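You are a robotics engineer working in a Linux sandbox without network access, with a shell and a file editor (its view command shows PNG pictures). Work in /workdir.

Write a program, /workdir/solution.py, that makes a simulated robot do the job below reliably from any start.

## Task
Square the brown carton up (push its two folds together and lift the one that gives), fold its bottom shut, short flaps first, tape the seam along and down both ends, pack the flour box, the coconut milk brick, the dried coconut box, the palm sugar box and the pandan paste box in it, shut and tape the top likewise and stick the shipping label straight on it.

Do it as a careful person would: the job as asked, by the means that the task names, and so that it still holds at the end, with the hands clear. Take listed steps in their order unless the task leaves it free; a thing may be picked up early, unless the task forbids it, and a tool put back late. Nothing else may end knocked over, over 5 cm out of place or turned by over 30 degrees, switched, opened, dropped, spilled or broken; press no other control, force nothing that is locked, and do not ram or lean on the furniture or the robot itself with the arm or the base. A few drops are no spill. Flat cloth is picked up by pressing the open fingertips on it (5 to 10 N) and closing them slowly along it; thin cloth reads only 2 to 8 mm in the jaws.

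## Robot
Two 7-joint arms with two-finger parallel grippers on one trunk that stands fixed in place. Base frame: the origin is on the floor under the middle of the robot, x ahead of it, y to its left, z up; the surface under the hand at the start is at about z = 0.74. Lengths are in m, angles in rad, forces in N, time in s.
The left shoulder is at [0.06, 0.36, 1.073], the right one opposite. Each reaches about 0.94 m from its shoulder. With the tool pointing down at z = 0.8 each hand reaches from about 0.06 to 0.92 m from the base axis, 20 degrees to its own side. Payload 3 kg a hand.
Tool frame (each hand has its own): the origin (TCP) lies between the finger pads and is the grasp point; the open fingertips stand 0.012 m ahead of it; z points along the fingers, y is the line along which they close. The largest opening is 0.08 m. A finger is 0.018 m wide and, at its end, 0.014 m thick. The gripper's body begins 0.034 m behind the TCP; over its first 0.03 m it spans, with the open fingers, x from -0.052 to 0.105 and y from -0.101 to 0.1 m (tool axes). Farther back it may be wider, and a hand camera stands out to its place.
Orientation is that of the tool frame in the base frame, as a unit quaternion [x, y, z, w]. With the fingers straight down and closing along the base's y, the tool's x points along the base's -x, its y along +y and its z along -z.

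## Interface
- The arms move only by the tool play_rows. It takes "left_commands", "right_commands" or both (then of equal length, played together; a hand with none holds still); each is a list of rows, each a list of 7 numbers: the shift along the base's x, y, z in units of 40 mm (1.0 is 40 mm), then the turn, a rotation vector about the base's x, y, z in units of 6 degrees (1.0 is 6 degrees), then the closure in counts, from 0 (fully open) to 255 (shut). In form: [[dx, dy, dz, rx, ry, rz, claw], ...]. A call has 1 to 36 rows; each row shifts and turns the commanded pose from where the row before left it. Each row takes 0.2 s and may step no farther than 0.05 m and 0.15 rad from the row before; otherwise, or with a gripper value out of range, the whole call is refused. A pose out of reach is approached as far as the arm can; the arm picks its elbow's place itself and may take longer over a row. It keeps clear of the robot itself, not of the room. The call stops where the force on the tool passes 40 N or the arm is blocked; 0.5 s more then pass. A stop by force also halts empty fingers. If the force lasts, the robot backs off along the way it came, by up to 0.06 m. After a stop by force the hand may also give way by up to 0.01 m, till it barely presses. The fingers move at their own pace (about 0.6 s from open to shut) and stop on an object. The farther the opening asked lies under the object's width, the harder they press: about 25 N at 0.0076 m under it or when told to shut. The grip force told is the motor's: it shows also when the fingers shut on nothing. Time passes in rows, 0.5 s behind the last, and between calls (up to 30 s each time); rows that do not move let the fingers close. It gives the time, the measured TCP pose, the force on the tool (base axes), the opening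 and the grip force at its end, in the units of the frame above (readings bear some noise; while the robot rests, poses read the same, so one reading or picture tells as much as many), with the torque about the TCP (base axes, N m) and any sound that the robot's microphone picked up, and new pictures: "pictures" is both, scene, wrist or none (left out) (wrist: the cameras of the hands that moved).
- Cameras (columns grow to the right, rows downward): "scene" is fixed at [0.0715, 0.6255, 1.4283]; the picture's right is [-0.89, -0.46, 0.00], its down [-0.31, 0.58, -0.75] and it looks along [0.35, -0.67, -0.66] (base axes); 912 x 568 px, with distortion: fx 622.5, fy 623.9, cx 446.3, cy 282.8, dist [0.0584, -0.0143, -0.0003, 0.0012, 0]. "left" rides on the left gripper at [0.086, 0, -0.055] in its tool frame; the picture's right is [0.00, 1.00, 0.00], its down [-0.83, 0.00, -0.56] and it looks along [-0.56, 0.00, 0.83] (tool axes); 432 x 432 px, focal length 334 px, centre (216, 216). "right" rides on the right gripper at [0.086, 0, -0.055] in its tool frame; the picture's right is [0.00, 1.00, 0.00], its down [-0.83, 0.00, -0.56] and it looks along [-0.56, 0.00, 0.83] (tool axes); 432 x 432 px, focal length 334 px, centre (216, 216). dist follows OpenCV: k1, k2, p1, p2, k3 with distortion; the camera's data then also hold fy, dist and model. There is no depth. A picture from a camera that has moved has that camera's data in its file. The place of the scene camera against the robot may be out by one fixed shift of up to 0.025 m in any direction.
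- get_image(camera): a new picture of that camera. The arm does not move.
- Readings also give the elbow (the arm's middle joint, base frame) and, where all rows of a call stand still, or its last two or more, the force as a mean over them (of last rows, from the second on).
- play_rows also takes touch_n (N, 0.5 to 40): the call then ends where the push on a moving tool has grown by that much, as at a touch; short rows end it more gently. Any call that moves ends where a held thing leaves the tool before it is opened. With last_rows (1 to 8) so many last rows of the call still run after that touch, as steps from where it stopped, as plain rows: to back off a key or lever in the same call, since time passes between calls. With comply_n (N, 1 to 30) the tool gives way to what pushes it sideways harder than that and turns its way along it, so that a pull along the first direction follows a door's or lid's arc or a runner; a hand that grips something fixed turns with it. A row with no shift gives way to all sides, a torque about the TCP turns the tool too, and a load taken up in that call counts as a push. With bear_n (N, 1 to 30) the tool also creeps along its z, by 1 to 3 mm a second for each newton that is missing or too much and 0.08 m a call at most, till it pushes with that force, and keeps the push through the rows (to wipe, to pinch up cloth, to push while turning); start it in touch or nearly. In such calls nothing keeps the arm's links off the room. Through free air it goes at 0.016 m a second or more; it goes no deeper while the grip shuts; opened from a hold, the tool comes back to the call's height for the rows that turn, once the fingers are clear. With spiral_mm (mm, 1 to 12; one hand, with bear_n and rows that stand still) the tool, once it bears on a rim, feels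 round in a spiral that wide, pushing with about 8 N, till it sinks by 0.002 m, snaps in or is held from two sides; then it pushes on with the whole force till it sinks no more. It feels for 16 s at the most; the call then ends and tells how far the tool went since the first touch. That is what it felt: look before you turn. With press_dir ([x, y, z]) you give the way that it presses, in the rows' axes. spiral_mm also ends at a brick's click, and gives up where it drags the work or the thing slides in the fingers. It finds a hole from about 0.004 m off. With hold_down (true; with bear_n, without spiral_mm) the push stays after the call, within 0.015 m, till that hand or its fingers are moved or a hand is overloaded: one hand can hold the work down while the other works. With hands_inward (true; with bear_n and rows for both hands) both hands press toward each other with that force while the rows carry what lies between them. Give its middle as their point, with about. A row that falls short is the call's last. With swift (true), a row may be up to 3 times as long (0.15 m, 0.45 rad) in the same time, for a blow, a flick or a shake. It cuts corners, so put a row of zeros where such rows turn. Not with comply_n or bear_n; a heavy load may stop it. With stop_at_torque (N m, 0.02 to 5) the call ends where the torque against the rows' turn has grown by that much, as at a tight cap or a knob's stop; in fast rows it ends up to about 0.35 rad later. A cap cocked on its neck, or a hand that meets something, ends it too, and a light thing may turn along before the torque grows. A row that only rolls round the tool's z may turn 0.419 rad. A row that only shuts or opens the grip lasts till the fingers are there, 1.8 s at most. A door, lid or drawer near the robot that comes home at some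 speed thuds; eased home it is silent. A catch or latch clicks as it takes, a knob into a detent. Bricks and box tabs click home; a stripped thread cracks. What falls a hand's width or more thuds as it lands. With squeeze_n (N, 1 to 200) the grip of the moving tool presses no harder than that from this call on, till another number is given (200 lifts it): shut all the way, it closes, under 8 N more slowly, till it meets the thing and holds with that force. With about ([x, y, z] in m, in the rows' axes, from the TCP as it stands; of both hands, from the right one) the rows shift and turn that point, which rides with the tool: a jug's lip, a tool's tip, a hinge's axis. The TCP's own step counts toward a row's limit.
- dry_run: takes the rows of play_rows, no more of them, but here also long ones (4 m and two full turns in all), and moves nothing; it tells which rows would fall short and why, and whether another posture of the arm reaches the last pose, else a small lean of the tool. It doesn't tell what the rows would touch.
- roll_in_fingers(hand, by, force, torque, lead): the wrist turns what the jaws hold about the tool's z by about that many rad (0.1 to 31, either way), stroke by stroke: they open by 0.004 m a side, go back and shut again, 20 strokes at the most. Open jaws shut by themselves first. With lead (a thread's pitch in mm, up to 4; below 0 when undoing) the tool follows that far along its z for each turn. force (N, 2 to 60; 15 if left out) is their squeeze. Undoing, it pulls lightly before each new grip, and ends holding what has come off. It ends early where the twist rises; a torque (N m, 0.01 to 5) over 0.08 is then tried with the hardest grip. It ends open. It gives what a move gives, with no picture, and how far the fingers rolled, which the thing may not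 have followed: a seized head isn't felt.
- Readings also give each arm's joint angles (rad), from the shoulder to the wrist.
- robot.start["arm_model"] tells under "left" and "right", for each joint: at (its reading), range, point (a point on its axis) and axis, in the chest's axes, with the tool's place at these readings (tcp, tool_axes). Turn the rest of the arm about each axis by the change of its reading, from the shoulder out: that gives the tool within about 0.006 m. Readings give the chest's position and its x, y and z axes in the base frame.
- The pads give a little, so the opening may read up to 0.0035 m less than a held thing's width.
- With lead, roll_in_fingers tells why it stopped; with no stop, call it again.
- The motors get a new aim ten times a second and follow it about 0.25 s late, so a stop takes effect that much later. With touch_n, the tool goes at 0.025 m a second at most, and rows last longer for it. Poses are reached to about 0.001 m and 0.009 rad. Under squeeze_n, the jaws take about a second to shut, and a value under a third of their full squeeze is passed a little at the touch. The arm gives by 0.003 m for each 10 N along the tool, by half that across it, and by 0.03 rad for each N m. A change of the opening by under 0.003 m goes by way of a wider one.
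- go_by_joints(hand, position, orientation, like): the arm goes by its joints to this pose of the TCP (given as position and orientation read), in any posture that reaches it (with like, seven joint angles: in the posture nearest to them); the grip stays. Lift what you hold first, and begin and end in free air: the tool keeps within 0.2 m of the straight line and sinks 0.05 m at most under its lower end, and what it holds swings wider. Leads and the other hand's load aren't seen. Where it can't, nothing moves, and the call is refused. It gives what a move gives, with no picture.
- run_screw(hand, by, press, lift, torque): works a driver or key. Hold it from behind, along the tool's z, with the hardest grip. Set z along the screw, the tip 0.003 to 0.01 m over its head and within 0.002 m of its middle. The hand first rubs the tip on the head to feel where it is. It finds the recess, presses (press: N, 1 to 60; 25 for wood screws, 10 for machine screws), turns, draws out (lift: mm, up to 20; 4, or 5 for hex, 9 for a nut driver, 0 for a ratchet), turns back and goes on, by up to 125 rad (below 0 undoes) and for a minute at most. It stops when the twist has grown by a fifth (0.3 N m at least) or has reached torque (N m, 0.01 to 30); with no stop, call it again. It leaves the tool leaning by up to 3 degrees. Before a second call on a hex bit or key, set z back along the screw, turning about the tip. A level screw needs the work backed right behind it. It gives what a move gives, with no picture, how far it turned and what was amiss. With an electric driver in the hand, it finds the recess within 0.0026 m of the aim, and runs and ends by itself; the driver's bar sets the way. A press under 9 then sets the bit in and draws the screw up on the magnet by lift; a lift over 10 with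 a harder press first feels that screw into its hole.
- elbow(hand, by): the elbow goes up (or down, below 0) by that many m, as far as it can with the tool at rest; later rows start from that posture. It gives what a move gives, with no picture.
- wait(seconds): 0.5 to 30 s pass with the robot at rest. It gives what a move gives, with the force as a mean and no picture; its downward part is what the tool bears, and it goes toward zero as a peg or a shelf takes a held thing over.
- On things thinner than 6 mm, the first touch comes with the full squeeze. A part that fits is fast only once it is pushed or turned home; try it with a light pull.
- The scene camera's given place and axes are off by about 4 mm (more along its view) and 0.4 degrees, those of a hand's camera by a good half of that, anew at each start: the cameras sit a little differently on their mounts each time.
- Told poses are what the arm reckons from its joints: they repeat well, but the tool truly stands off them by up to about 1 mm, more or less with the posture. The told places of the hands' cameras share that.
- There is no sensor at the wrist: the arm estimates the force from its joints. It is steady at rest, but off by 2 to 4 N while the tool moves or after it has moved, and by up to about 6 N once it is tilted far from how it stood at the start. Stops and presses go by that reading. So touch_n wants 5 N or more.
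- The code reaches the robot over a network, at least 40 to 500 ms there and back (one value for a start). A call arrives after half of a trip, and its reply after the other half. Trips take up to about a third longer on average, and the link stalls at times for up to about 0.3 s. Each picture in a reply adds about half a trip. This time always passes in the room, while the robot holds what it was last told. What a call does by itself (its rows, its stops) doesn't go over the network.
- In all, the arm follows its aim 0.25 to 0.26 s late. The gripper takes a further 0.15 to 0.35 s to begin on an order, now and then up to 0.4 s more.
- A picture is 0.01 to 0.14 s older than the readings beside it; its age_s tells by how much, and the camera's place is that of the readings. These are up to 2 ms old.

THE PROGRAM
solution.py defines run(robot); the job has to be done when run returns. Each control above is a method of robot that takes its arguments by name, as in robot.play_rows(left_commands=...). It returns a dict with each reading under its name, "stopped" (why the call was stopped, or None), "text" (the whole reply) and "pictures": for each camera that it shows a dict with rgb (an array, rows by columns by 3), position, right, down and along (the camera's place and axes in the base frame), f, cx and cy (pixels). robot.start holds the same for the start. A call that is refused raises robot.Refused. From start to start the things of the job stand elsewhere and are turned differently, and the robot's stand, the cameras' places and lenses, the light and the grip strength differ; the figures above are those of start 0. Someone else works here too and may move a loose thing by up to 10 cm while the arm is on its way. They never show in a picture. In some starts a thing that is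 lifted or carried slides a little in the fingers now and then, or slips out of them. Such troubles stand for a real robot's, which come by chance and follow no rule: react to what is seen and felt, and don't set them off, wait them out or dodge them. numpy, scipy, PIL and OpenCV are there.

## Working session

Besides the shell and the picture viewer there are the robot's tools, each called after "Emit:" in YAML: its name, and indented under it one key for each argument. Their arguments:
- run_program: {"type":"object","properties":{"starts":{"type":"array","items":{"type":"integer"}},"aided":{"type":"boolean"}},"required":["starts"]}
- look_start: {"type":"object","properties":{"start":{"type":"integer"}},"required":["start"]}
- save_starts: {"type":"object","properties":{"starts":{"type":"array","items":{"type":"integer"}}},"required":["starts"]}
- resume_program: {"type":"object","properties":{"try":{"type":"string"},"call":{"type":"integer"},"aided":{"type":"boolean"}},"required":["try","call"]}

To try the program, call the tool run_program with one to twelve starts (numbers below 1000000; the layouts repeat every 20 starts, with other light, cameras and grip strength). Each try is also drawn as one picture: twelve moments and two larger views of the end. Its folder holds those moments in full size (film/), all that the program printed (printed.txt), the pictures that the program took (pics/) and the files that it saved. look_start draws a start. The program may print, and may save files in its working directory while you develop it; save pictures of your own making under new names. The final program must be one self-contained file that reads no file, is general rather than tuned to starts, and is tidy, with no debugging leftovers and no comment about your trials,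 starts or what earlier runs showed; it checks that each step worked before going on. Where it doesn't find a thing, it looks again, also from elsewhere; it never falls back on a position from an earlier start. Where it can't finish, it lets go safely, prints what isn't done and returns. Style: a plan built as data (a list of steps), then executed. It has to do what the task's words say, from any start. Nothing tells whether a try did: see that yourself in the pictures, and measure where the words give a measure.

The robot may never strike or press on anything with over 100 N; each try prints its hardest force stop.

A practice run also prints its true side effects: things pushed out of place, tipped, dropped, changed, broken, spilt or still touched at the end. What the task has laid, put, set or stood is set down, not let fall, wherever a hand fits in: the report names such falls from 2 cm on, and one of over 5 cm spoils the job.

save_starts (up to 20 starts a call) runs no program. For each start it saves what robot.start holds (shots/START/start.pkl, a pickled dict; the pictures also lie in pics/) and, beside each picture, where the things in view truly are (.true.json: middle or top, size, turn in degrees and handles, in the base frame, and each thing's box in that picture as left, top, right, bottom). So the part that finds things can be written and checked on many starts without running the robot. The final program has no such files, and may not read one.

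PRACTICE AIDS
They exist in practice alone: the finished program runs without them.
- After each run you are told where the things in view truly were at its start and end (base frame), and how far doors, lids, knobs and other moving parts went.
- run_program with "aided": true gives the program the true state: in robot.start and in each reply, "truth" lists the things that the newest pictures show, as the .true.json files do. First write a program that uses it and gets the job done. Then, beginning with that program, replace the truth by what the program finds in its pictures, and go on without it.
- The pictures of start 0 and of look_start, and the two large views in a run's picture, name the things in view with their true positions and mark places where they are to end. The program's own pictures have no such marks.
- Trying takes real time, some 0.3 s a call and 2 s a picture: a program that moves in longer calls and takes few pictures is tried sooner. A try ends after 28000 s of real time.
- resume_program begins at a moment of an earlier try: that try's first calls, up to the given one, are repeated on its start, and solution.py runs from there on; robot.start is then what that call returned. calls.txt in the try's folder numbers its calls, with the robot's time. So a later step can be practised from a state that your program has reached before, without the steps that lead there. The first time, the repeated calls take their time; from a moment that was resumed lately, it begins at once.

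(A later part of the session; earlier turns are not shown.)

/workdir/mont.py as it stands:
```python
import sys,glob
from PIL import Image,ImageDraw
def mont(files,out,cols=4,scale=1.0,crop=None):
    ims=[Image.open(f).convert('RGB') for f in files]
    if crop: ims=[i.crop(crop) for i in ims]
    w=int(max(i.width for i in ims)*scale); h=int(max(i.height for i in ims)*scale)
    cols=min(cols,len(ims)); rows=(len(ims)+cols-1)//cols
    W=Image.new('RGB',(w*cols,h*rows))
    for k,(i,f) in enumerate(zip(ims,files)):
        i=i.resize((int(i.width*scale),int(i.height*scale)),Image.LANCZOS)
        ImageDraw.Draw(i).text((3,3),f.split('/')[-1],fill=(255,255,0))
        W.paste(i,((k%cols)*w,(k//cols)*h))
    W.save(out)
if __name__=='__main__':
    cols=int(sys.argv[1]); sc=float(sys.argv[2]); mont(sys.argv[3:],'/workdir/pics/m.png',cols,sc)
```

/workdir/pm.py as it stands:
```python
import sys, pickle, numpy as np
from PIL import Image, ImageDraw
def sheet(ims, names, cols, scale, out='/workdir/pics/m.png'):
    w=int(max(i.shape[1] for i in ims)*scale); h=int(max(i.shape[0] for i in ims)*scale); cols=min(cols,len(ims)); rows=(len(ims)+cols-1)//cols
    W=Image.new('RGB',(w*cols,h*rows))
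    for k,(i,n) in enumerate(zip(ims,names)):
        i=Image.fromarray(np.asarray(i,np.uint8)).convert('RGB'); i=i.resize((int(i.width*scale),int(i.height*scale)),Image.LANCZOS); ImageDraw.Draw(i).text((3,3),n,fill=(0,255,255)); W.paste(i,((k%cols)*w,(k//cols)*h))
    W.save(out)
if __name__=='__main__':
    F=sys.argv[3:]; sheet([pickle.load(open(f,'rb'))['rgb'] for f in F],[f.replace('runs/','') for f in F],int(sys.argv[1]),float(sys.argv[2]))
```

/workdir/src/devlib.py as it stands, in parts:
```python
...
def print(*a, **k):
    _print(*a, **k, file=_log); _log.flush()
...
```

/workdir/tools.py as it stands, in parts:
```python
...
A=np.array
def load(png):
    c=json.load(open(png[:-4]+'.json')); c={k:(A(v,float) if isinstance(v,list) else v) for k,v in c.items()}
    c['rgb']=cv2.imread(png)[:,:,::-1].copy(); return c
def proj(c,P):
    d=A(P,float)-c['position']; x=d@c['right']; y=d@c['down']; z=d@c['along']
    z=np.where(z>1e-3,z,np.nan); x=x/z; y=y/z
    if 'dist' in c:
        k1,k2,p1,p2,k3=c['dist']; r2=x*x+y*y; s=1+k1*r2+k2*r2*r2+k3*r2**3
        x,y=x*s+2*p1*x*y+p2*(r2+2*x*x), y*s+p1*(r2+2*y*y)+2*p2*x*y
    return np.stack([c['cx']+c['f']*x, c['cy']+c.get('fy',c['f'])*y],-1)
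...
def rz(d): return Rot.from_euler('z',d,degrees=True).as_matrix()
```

View /workdir/pics/m.png

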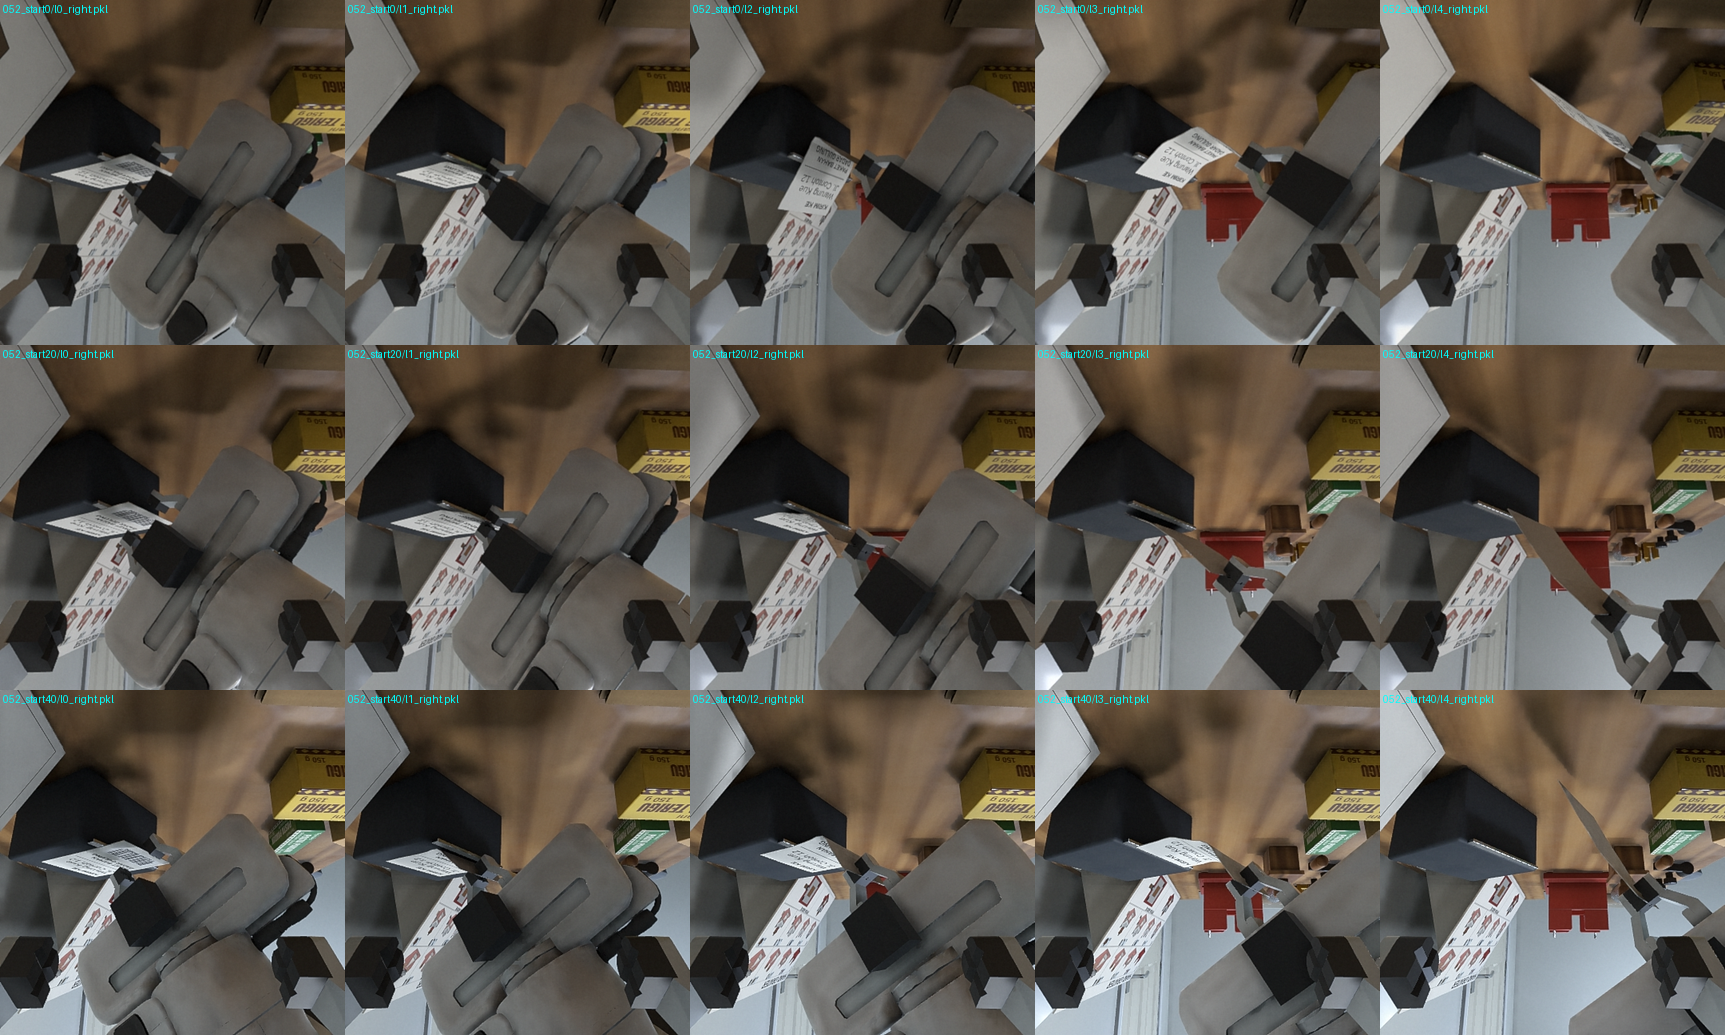

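```bash
cd /workdir; python3 - <<E
import pickle, pm, numpy as np
F=['runs/052_start20/l5_left.pkl']+[f'runs/052_start20/l{i}_right.pkl' for i in (6,7,8)]+['runs/052_start40/l5_left.pkl']+[f'runs/052_start40/{i}_right.pkl' for i in ('l6','l7','l8','l9','m0','m1')]+['runs/052_start40/l1_right.pkl']
pm.sheet([pickle.load(open(f,'rb'))['rgb'][::-1,::-1] for f in F],F,4,1.0)
E
```

```text
(no output)
```

View /workdir/pics/m.png

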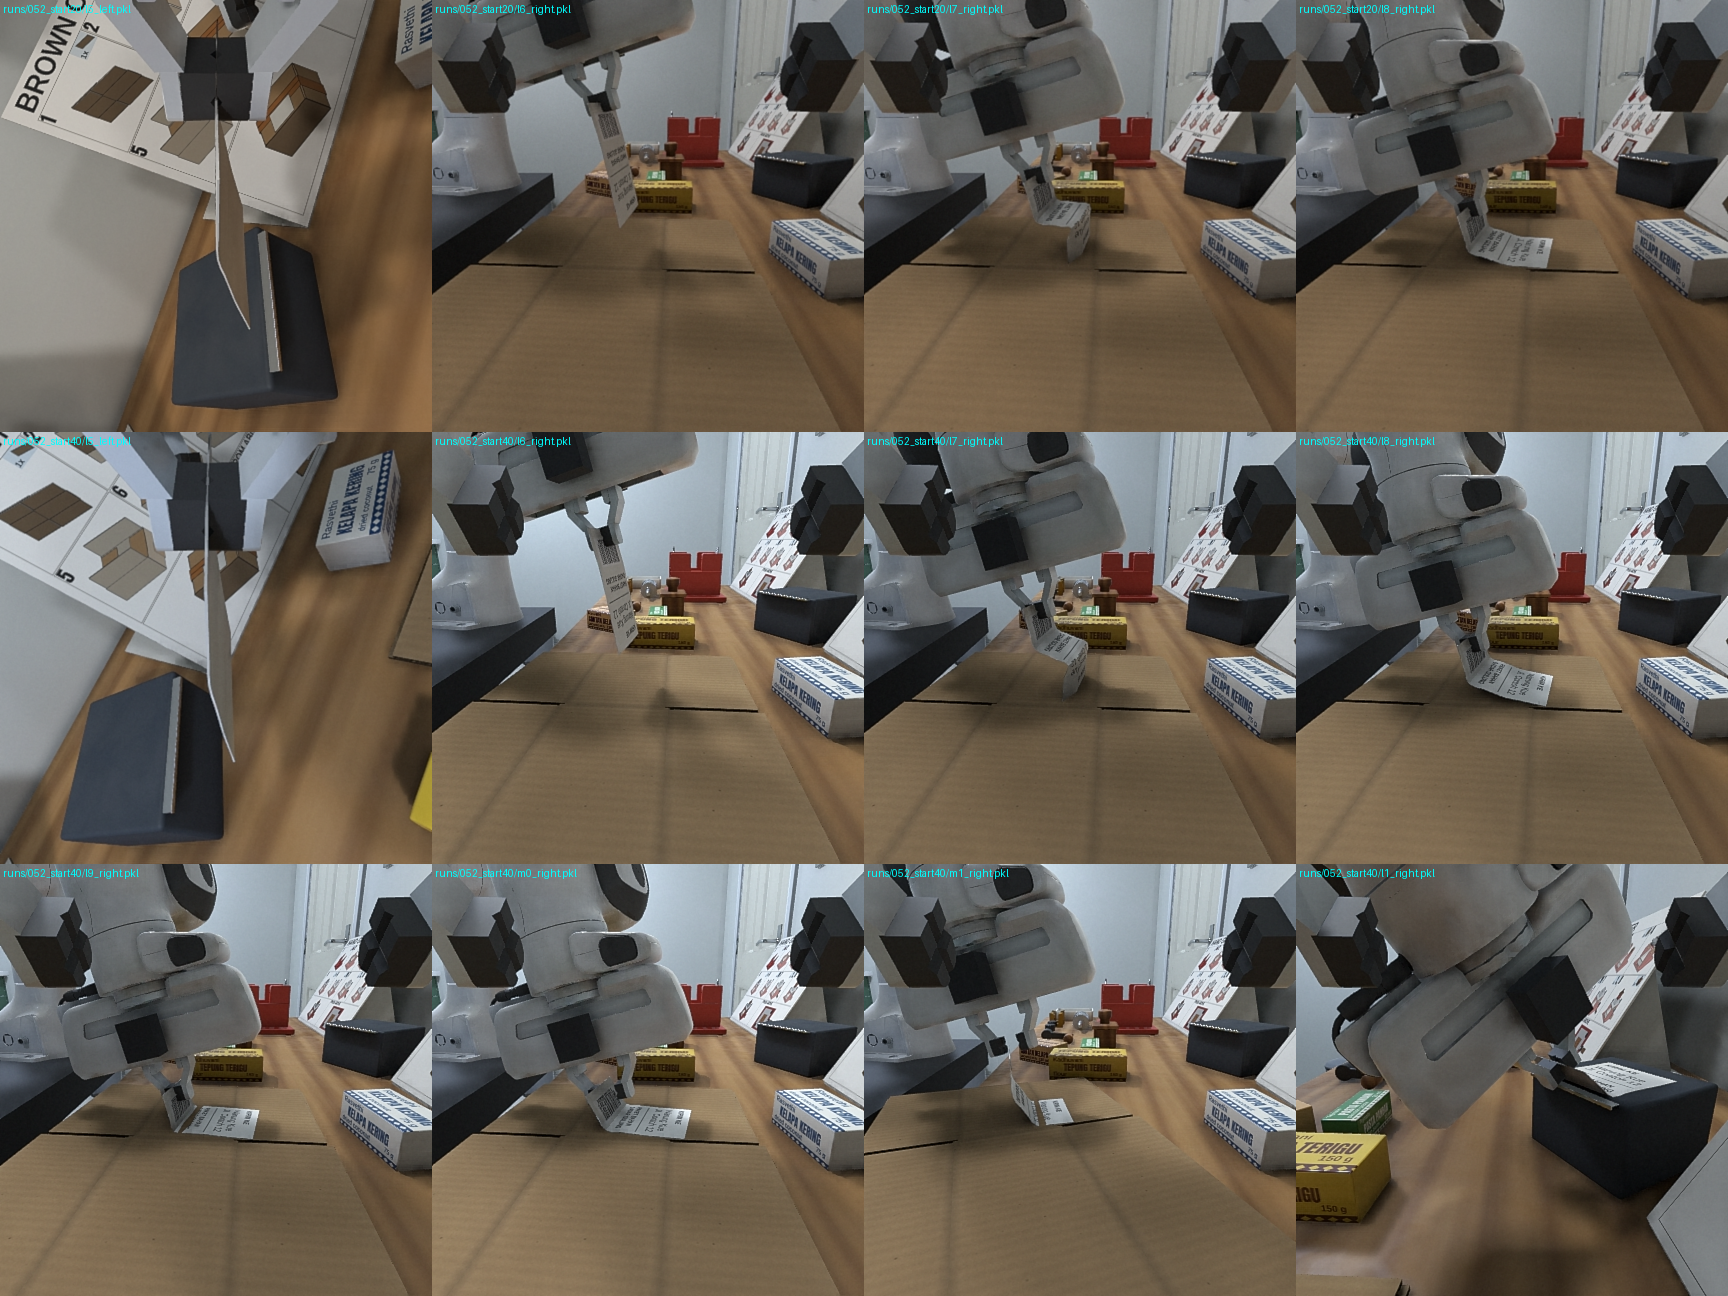

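```bash
cd /workdir
python3 mont.py 5 0.42 $(for i in $(seq 0 19); do ls shots/$i/pics/*scene.png; done)
```

```text
(no output)
```

View /workdir/pics/m.png

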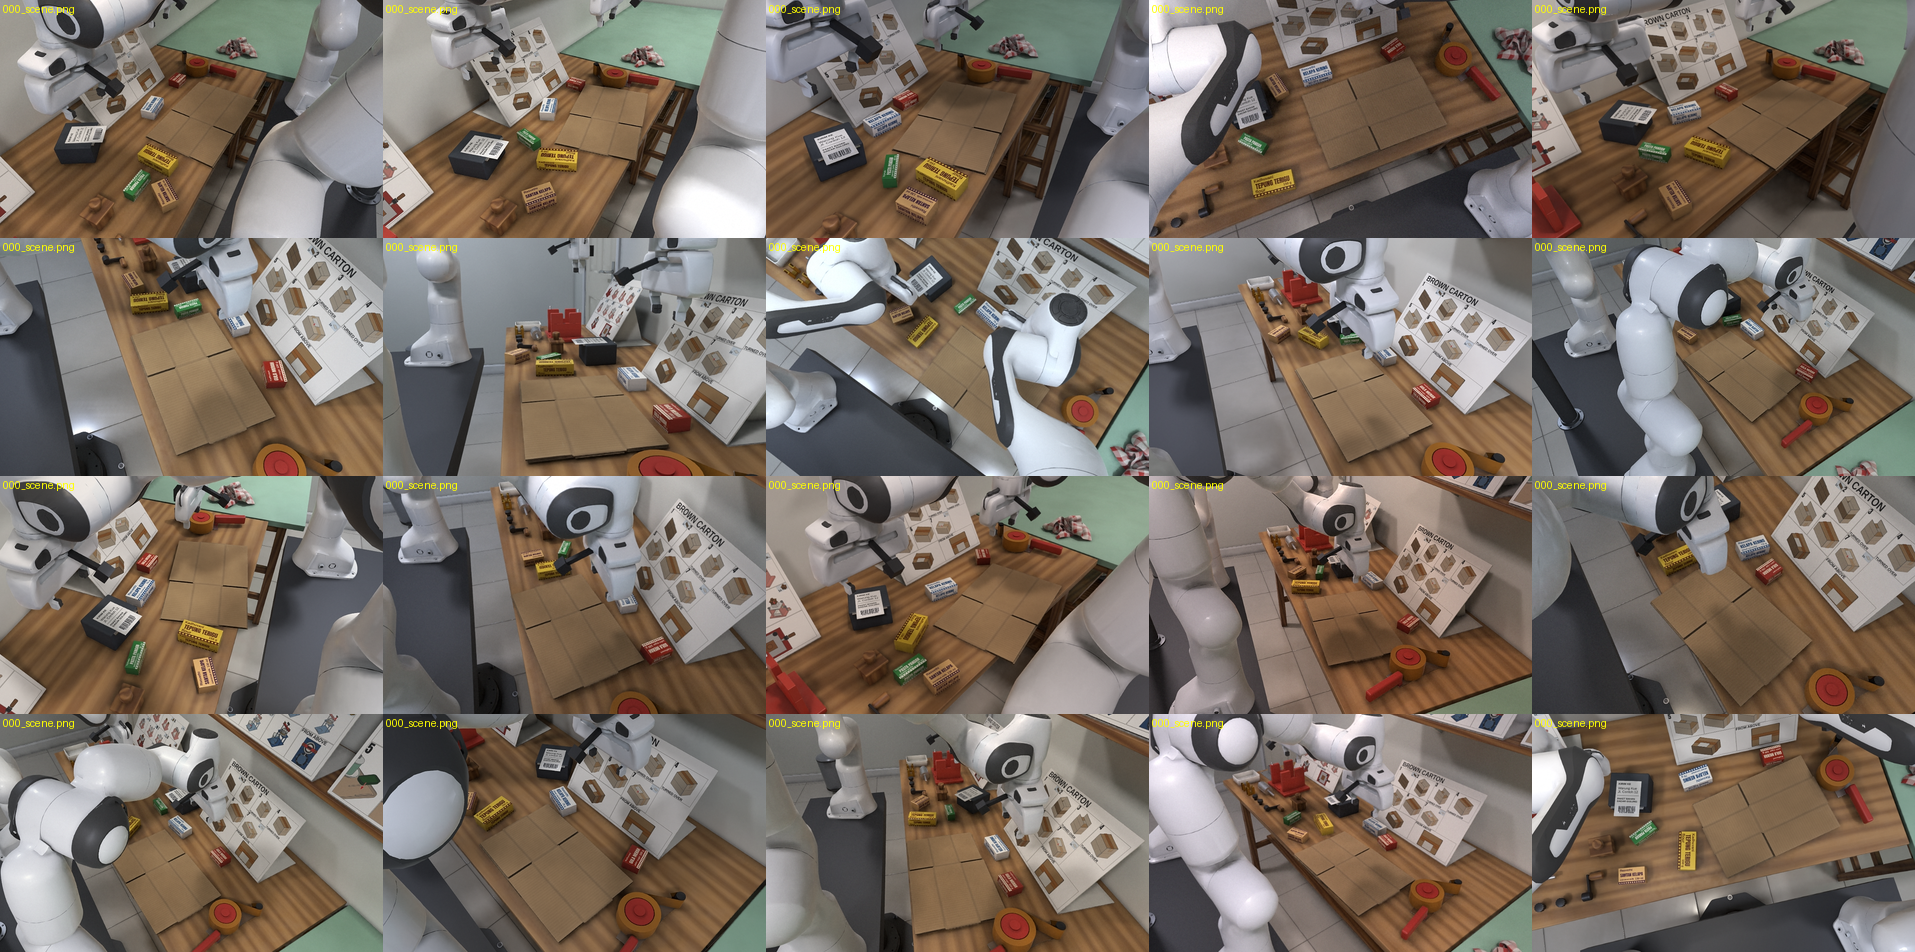

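```bash
cd /workdir; cat exp/v1.py; ls runs/049_start0; python3 pm.py 4 1.0 runs/049_start{0,2,5}/{a_left,a_right,b_left,b_right}.pkl; python3 - <<E
import json,glob,numpy as np
names=['brown carton','flour box','coconut milk brick','dried coconut box','palm sugar box','pandan paste box','shipping label','red tape gun','wooden pusher','carton leaflet']
for s in range(20):
    D={}
    for f in glob.glob(f'shots/{s}/pics/*.true.json'):
        for t in json.load(open(f))['things']: D[t['name']]=t
    o=f'{s:2d} '
    for n in names:
        t=D.get(n)
        o+= f"| {t['centre'][0]*1000:4.0f} {t['centre'][1]*1000:4.0f} {t['yaw']:4.0f} " if t else '|       -        '
    print(o)
E
```

```text
def run(robot):
    LIMIT[:] = [40, 600]
    b = Arms(robot); K = {}
    def know():
        for t in b.last.get('truth', []): K[t['name']] = t
    know()
    b.path(left=[(*view_pose([0.33, 0.20, 1.22], [0.52, 0.18, 0.74]), 0)], right=[(*view_pose([0.33, -0.14, 1.25], [0.50, -0.12, 0.74]), 0)], hold=2, pictures='wrist'); keep(b, 'a', HANDS); know(); joints(b, 'left'); joints(b, 'right')
    b.path(left=[view_pose([0.42, 0.12, 1.15], [0.62, 0.10, 0.74])], right=[view_pose([0.40, -0.45, 1.18], [0.55, -0.45, 0.74])], hold=2, pictures='wrist'); keep(b, 'b', HANDS); know()
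    note(time.time() - _t0, b.last['clock'])
    for k, name in enumerate(('flour box', 'coconut milk brick', 'dried coconut box', 'palm sugar box', 'pandan paste box', 'shipping label')):
        if name not in K: continue
        c = A(K[name]['centre']); h = 'right' if c[1] < -0.06 else 'left'
        R = turn(UP, wrap(K[name]['yaw'] + (90 if k == 5 else 0), 180)) @ DOWN
        paths = {h: [(c + UP * 0.135 + R[:, 0] * 0.02, R)]}
        if k == 0 and 'red tape gun' in K and h == 'left':
            g = K['red tape gun']; G = turn(UP, g['yaw']); hp = A(g['handles'][0])
            paths['right'] = [view_pose(hp + G @ A([0.02, 0, 0.30]), hp + G @ A([0.10, 0.0, 0]), G[:, 1])]
        b.path(**paths, hold=2, pictures='wrist', roughly=True); keep(b, f'c{k}', list(b.last['pictures'])); know()
        if h == 'right': b.go(h, A([0.45, -0.4, 1.05]), DOWN)
    pickle.dump(K, open('known.pkl', 'wb'))
    note(time.time() - _t0, b.last['clock'])
a_left.pkl
a_right.pkl
b_left.pkl
b_right.pkl
c0_left.pkl
c0_right.pkl
c1_left.pkl
c2_left.pkl
c3_right.pkl
c4_left.pkl
c5_left.pkl
calls.txt
film
film.png
known.pkl
log.txt
pics
printed.txt
solution.py
 0 |  381    5  -93 |  417  195   -4 |  331  293  -34 |  582  -23  -81 |  593 -243  -92 |  420  302   89 |  650  249  -60 |  522 -385   -2 |  453  425  -90 |  766  -47  -90 
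 1 |  393  -28  -77 |  439  188   25 |  408  327 -126 |  617  -24  -64 |  624 -247    1 |  576  156  167 |  620  295  -74 |  457 -384   11 |  453  425  -90 |       -        
 2 |  464  -42  -83 |  399  133   -7 |  408  230   -1 |  673   16 -109 |  685 -123   75 |  525  168  -59 |  659  205 -119 |       -        |  503  375  -90 |       -        
 3 |  433  -50  -90 |  314  239  -96 |  622  135   12 |  621   -5  -92 |  613 -292  107 |  458  262 -138 |  553  240  -90 |  462 -476   10 |  453  375  -90 |  782 -135  -90 
 4 |  518 -103  -90 |  556  106   20 |  492  274  -14 |  750   28 -112 |  741 -165    2 |  663  210 -151 |  790  185  -59 |       -        |  603  325  -90 |  932 -185  -90 
 5 |  533    0  -90 |  493  220  167 |  470  333  -83 |  721   45  -92 |  729 -176   72 |  602  150 -180 |  653  290  -90 |       -        |  553  425  -90 |       -        
 6 |       -        |  414  133  173 |  299  288   44 |  621   -5  -92 |  621 -245  -87 |  406  226   31 |  553  240  -90 |  462 -476   10 |  453  375  -90 |  782 -135  -90 
 7 |       -        |  463  167  174 |  472  273  147 |  663   -8  -99 |  662 -243  -94 |  644   97  -15 |  619  264 -105 |       -        |  503  375  -90 |  827 -112  -89 
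 8 |  583 -100  -90 |  577  158  115 |  461  242   30 |  771  -55  -92 |  771 -295  -87 |  711   87  -15 |  703  190  -90 |       -        |  603  325  -90 |       -        
 9 |  456  -53  -80 |  497  225  -72 |  385  150  106 |  651   30   95 |  682 -292  -72 |  609  131  -15 |  610  242  -85 |       -        |  503  375  -90 |  832 -135  -90 
10 |  382  -46  -79 |  351  126  179 |  302  239  -61 |  591   19  -94 |  633 -125  -95 |  496  250  -80 |  580  180 -100 |       -        |       -        |       -        
11 |       -        |  471   83  179 |  412  171 -177 |  667 -128   86 |  673 -342 -172 |  545  182 -120 |  694  182 -116 |       -        |  503  325  -90 |       -        
12 |  403   55  -80 |  529  267  115 |  356  318 -100 |  612   59 -108 |  642 -208  137 |  433  357  -94 |  669  308 -120 |       -        |  503  425  -90 |       -        
13 |       -        |  435  137  -23 |  435  283 -148 |  732   83  -84 |  717 -248   24 |  538  247 -115 |  634  242  -94 |       -        |  553  375  -90 |       -        
14 |  464   -6  -79 |  453  178    2 |  459  330    8 |  688  101  -10 |  681   -7 -171 |  561  221  -71 |  646  308  -84 |       -        |  553  425  -90 |       -        
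15 |  422    1  -88 |  410  194 -149 |  400  323  -96 |  610   89  -82 |  668 -136  -88 |  599  252   89 |  688  222  -88 |       -        |  503  425  -90 |  822  -96  -91 
16 |       -        |  407   86    8 |  363  185   46 |  614  -23 -104 |  621 -345   18 |       -        |  688  117  -51 |       -        |  453  325  -90 |  777 -179  -90 
17 |  393  -54  -89 |  337  182  -13 |  341  321   39 |  596  -58   99 |  581 -235  -80 |  465  214  -90 |  567  262  -63 |       -        |  453  375  -90 |  774 -145  -89 
18 |  531 -100  -88 |  605  110 -105 |  468  105  115 |  778  -45  -89 |  747 -160 -101 |  518  242   15 |  742  184  -97 |       -        |  603  325  -90 |       -        
19 |  428  -69  -78 |  382  120  167 |  344  301  -98 |  618   44   98 |  639 -223   92 |  470  244  116 |  575  264 -104 |  494 -420    9 |  453  375  -90 |  779 -113  -90 
```

View /workdir/pics/m.png

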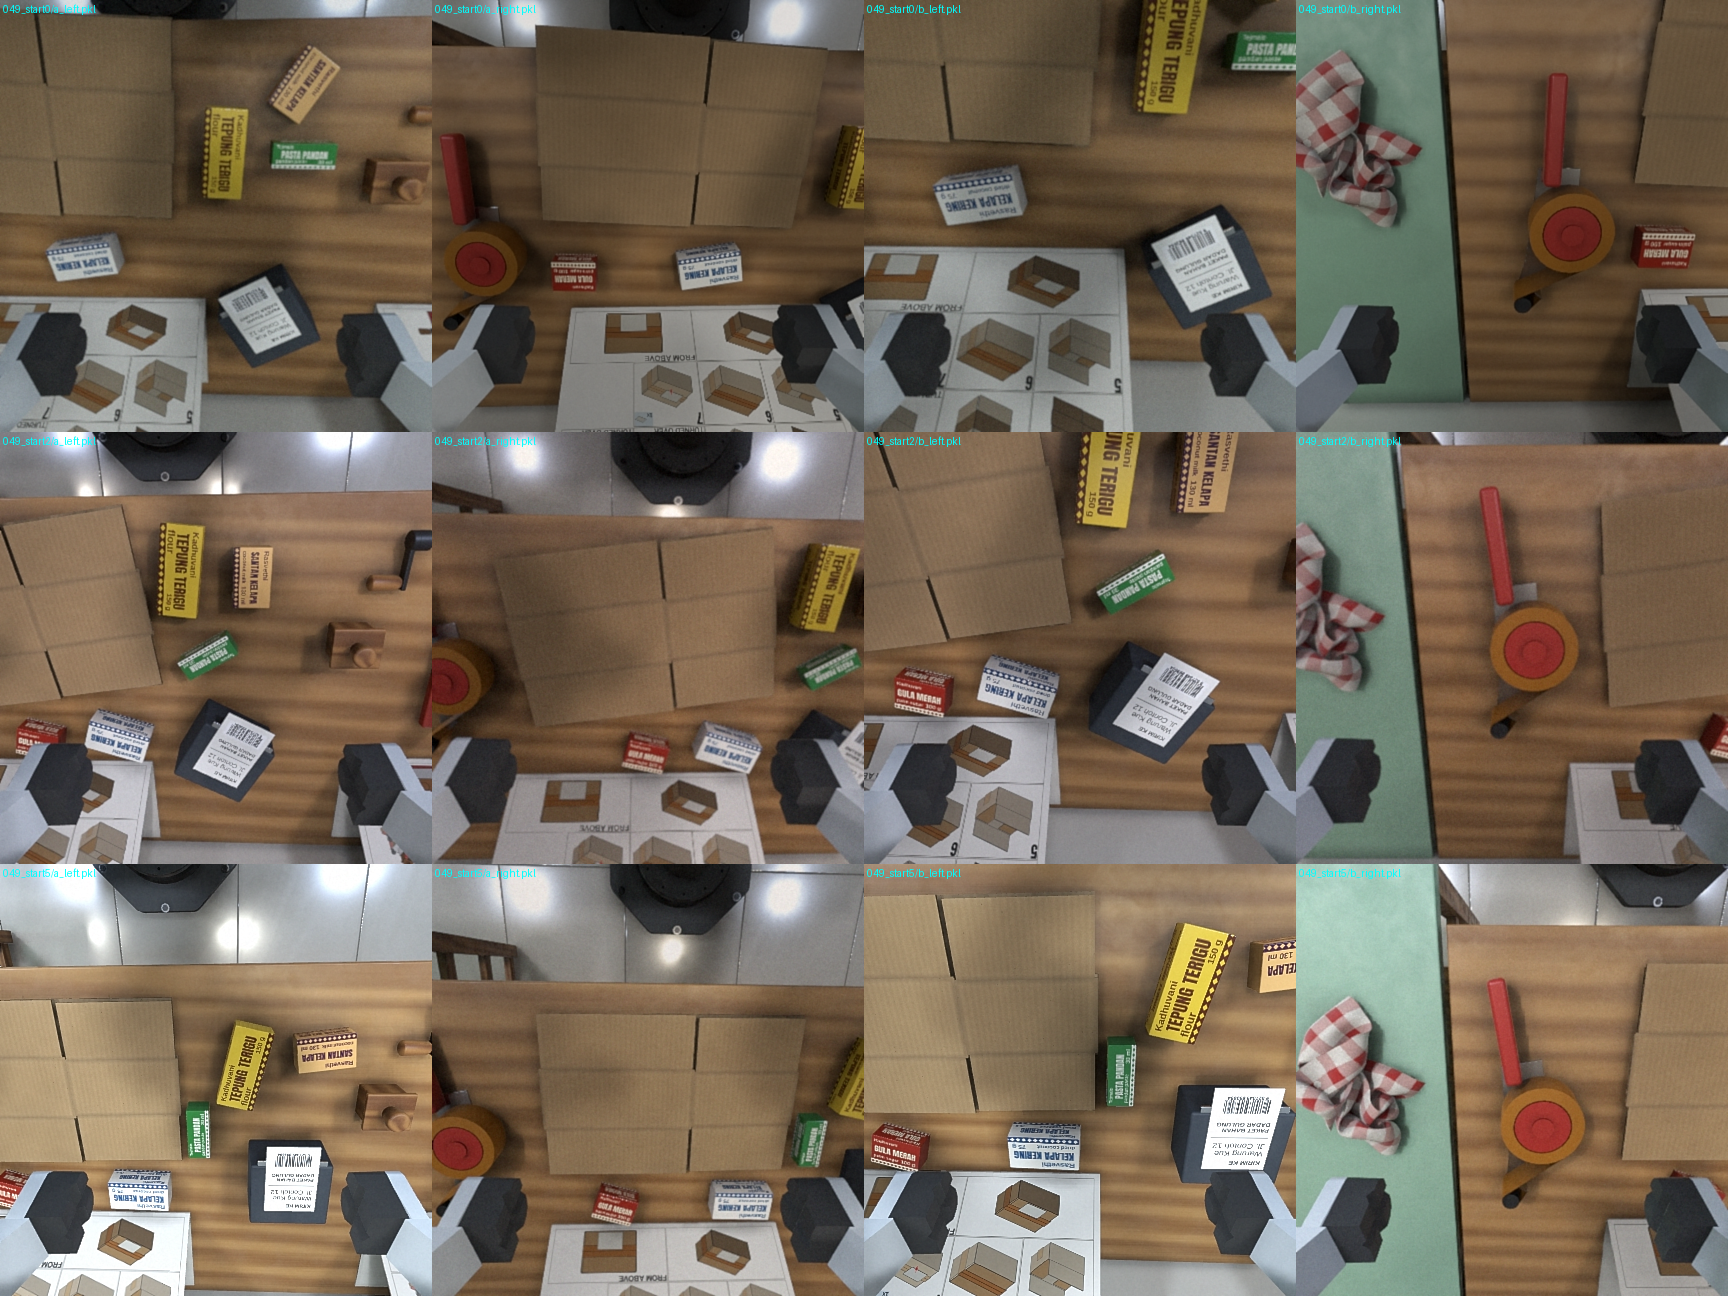

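```bash
cd /workdir; python3 pm.py 7 0.62 runs/049_start{0,2,5,8}/c*.pkl; python3 - <<E
import pickle,glob,numpy as np,cv2,json
from tools import *
names=['flour box','coconut milk brick','dried coconut box','palm sugar box','pandan paste box','shipping label','brown carton']
def table(rgb):
    l=np.log(cv2.GaussianBlur(rgb.astype(np.float32),(0,0),1.5)+4)
    a=l[...,0]-l[...,1]; b=l[...,1]-l[...,2]
    m=(a>0.12)&(a<0.6)&(b>0.2)&(b<0.9)&(rgb.sum(2)>90)
    return np.median(l[m],0), m.mean()
for s in (0,2,5,8):
    K=pickle.load(open(f'runs/049_start{s}/known.pkl','rb'))
    for f in ('a_left','a_right'):
        c=pickle.load(open(f'runs/049_start{s}/{f}.pkl','rb')); c={k:(A(v) if isinstance(v,list) and k!='truth' else v) for k,v in c.items()}
        ref,fr=table(c['rgb']); print(s,f,'ref',np.exp(ref).round(),'a,b',(ref[0]-ref[1]).round(2),(ref[1]-ref[2]).round(2))
        for n in names:
            if n not in K: continue
            t=K[n]; g=np.stack(np.meshgrid(np.linspace(-.42,.42,30),np.linspace(-.42,.42,20),[.5]),-1).reshape(-1,3)*A(t['size'])
            uv=proj(c,g@rz(t['yaw']).T+t['centre'])
            if not((uv>0)&(uv<431)).all(): continue
            px=np.log(c['rgb'][uv[:,1].astype(int),uv[:,0].astype(int)]+4.)
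            m=np.log(np.exp(px).mean(0))-ref; q=np.median(px,0)-ref
            print(f'    {n:20s} mean L {m.mean():5.2f} a {m[0]-m[1]:5.2f} b {m[1]-m[2]:5.2f} | med L {q.mean():5.2f} a {q[0]-q[1]:5.2f} b {q[1]-q[2]:5.2f} sd {px.mean(1).std():.2f}')
E
```

```text
0 a_left ref [106.  86.  62.] a,b 0.21 0.33
    flour box            mean L  0.05 a -0.06 b  0.60 | med L  0.09 a -0.07 b  0.65 sd 0.33
    coconut milk brick   mean L  0.40 a -0.03 b -0.03 | med L  0.47 a -0.04 b -0.01 sd 0.20
    dried coconut box    mean L  0.64 a -0.26 b -0.37 | med L  0.70 a -0.25 b -0.35 sd 0.22
    pandan paste box     mean L  0.37 a -0.49 b -0.09 | med L  0.37 a -0.46 b -0.12 sd 0.33
    shipping label       mean L  0.69 a -0.24 b -0.34 | med L  0.71 a -0.25 b -0.34 sd 0.14
    brown carton         mean L  0.08 a -0.04 b -0.04 | med L  0.11 a -0.05 b -0.03 sd 0.11
0 a_right ref [95. 76. 55.] a,b 0.23 0.32
    dried coconut box    mean L  0.69 a -0.25 b -0.33 | med L  0.77 a -0.23 b -0.32 sd 0.26
    palm sugar box       mean L  0.05 a  0.25 b -0.13 | med L -0.05 a  0.29 b -0.09 sd 0.50
    brown carton         mean L  0.14 a -0.03 b -0.01 | med L  0.16 a -0.03 b -0.01 sd 0.10
2 a_left ref [135. 105.  77.] a,b 0.25 0.31
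    flour box            mean L -0.07 a -0.06 b  0.61 | med L  0.07 a -0.09 b  0.66 sd 0.48
    coconut milk brick   mean L  0.22 a -0.03 b -0.01 | med L  0.30 a -0.04 b  0.02 sd 0.31
    dried coconut box    mean L  0.60 a -0.28 b -0.38 | med L  0.69 a -0.27 b -0.35 sd 0.27
    palm sugar box       mean L  0.08 a -0.02 b -0.32 | med L  0.12 a -0.00 b -0.23 sd 0.51
    pandan paste box     mean L  0.17 a -0.50 b -0.12 | med L  0.15 a -0.49 b -0.13 sd 0.35
    shipping label       mean L  0.60 a -0.26 b -0.35 | med L  0.66 a -0.26 b -0.35 sd 0.17
2 a_right ref [112.  86.  63.] a,b 0.27 0.31
    flour box            mean L  0.01 a -0.05 b  0.62 | med L  0.08 a -0.06 b  0.60 sd 0.28
    dried coconut box    mean L  0.70 a -0.26 b -0.35 | med L  0.74 a -0.26 b -0.34 sd 0.20
    palm sugar box       mean L  0.29 a  0.14 b -0.17 | med L  0.30 a  0.13 b -0.17 sd 0.37
    pandan paste box     mean L  0.32 a -0.43 b -0.13 | med L  0.33 a -0.42 b -0.13 sd 0.29
    brown carton         mean L  0.24 a -0.04 b -0.03 | med L  0.25 a -0.03 b -0.02 sd 0.06
5 a_left ref [165. 134.  98.] a,b 0.21 0.31
    flour box            mean L -0.11 a -0.06 b  0.55 | med L  0.04 a -0.10 b  0.63 sd 0.61
    coconut milk brick   mean L  0.20 a -0.01 b -0.04 | med L  0.28 a -0.03 b -0.02 sd 0.39
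    dried coconut box    mean L  0.53 a -0.25 b -0.36 | med L  0.69 a -0.22 b -0.31 sd 0.31
    pandan paste box     mean L  0.01 a -0.55 b -0.03 | med L -0.24 a -0.72 b  0.16 sd 0.44
    shipping label       mean L  0.58 a -0.21 b -0.32 | med L  0.69 a -0.21 b -0.31 sd 0.30
    brown carton         mean L  0.16 a -0.07 b -0.06 | med L  0.19 a -0.07 b -0.06 sd 0.08
5 a_right ref [125.  98.  72.] a,b 0.24 0.31
    dried coconut box    mean L  0.61 a -0.26 b -0.34 | med L  0.68 a -0.26 b -0.34 sd 0.24
    palm sugar box       mean L  0.18 a  0.17 b -0.17 | med L  0.12 a  0.21 b -0.18 sd 0.42
    pandan paste box     mean L  0.14 a -0.50 b -0.06 | med L  0.11 a -0.48 b -0.07 sd 0.33
    brown carton         mean L  0.16 a -0.05 b -0.01 | med L  0.18 a -0.06 b -0.01 sd 0.08
8 a_left ref [150. 116.  81.] a,b 0.26 0.36
    flour box            mean L  0.09 a -0.10 b  0.53 | med L  0.19 a -0.12 b  0.53 sd 0.44
    coconut milk brick   mean L  0.04 a -0.01 b -0.03 | med L  0.15 a -0.04 b -0.05 sd 0.35
    dried coconut box    mean L  0.16 a -0.29 b -0.39 | med L -0.00 a -0.36 b -0.47 sd 0.63
    pandan paste box     mean L  0.36 a -0.49 b -0.13 | med L  0.36 a -0.43 b -0.18 sd 0.34
    shipping label       mean L  0.72 a -0.27 b -0.36 | med L  0.80 a -0.27 b -0.36 sd 0.19
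8 a_right ref [133. 103.  73.] a,b 0.26 0.35
    flour box            mean L  0.19 a -0.07 b  0.51 | med L  0.28 a -0.09 b  0.52 sd 0.42
    dried coconut box    mean L  0.58 a -0.30 b -0.40 | med L  0.70 a -0.30 b -0.39 sd 0.30
    palm sugar box       mean L  0.23 a  0.13 b -0.24 | med L  0.12 a  0.17 b -0.21 sd 0.44
    pandan paste box     mean L  0.43 a -0.46 b -0.15 | med L  0.44 a -0.42 b -0.18 sd 0.33
    shipping label       mean L -0.08 a -0.27 b -0.39 | med L -0.48 a -0.26 b -0.40 sd 0.50
    brown carton         mean L  0.22 a -0.07 b -0.06 | med L  0.23 a -0.07 b -0.07 sd 0.04
```

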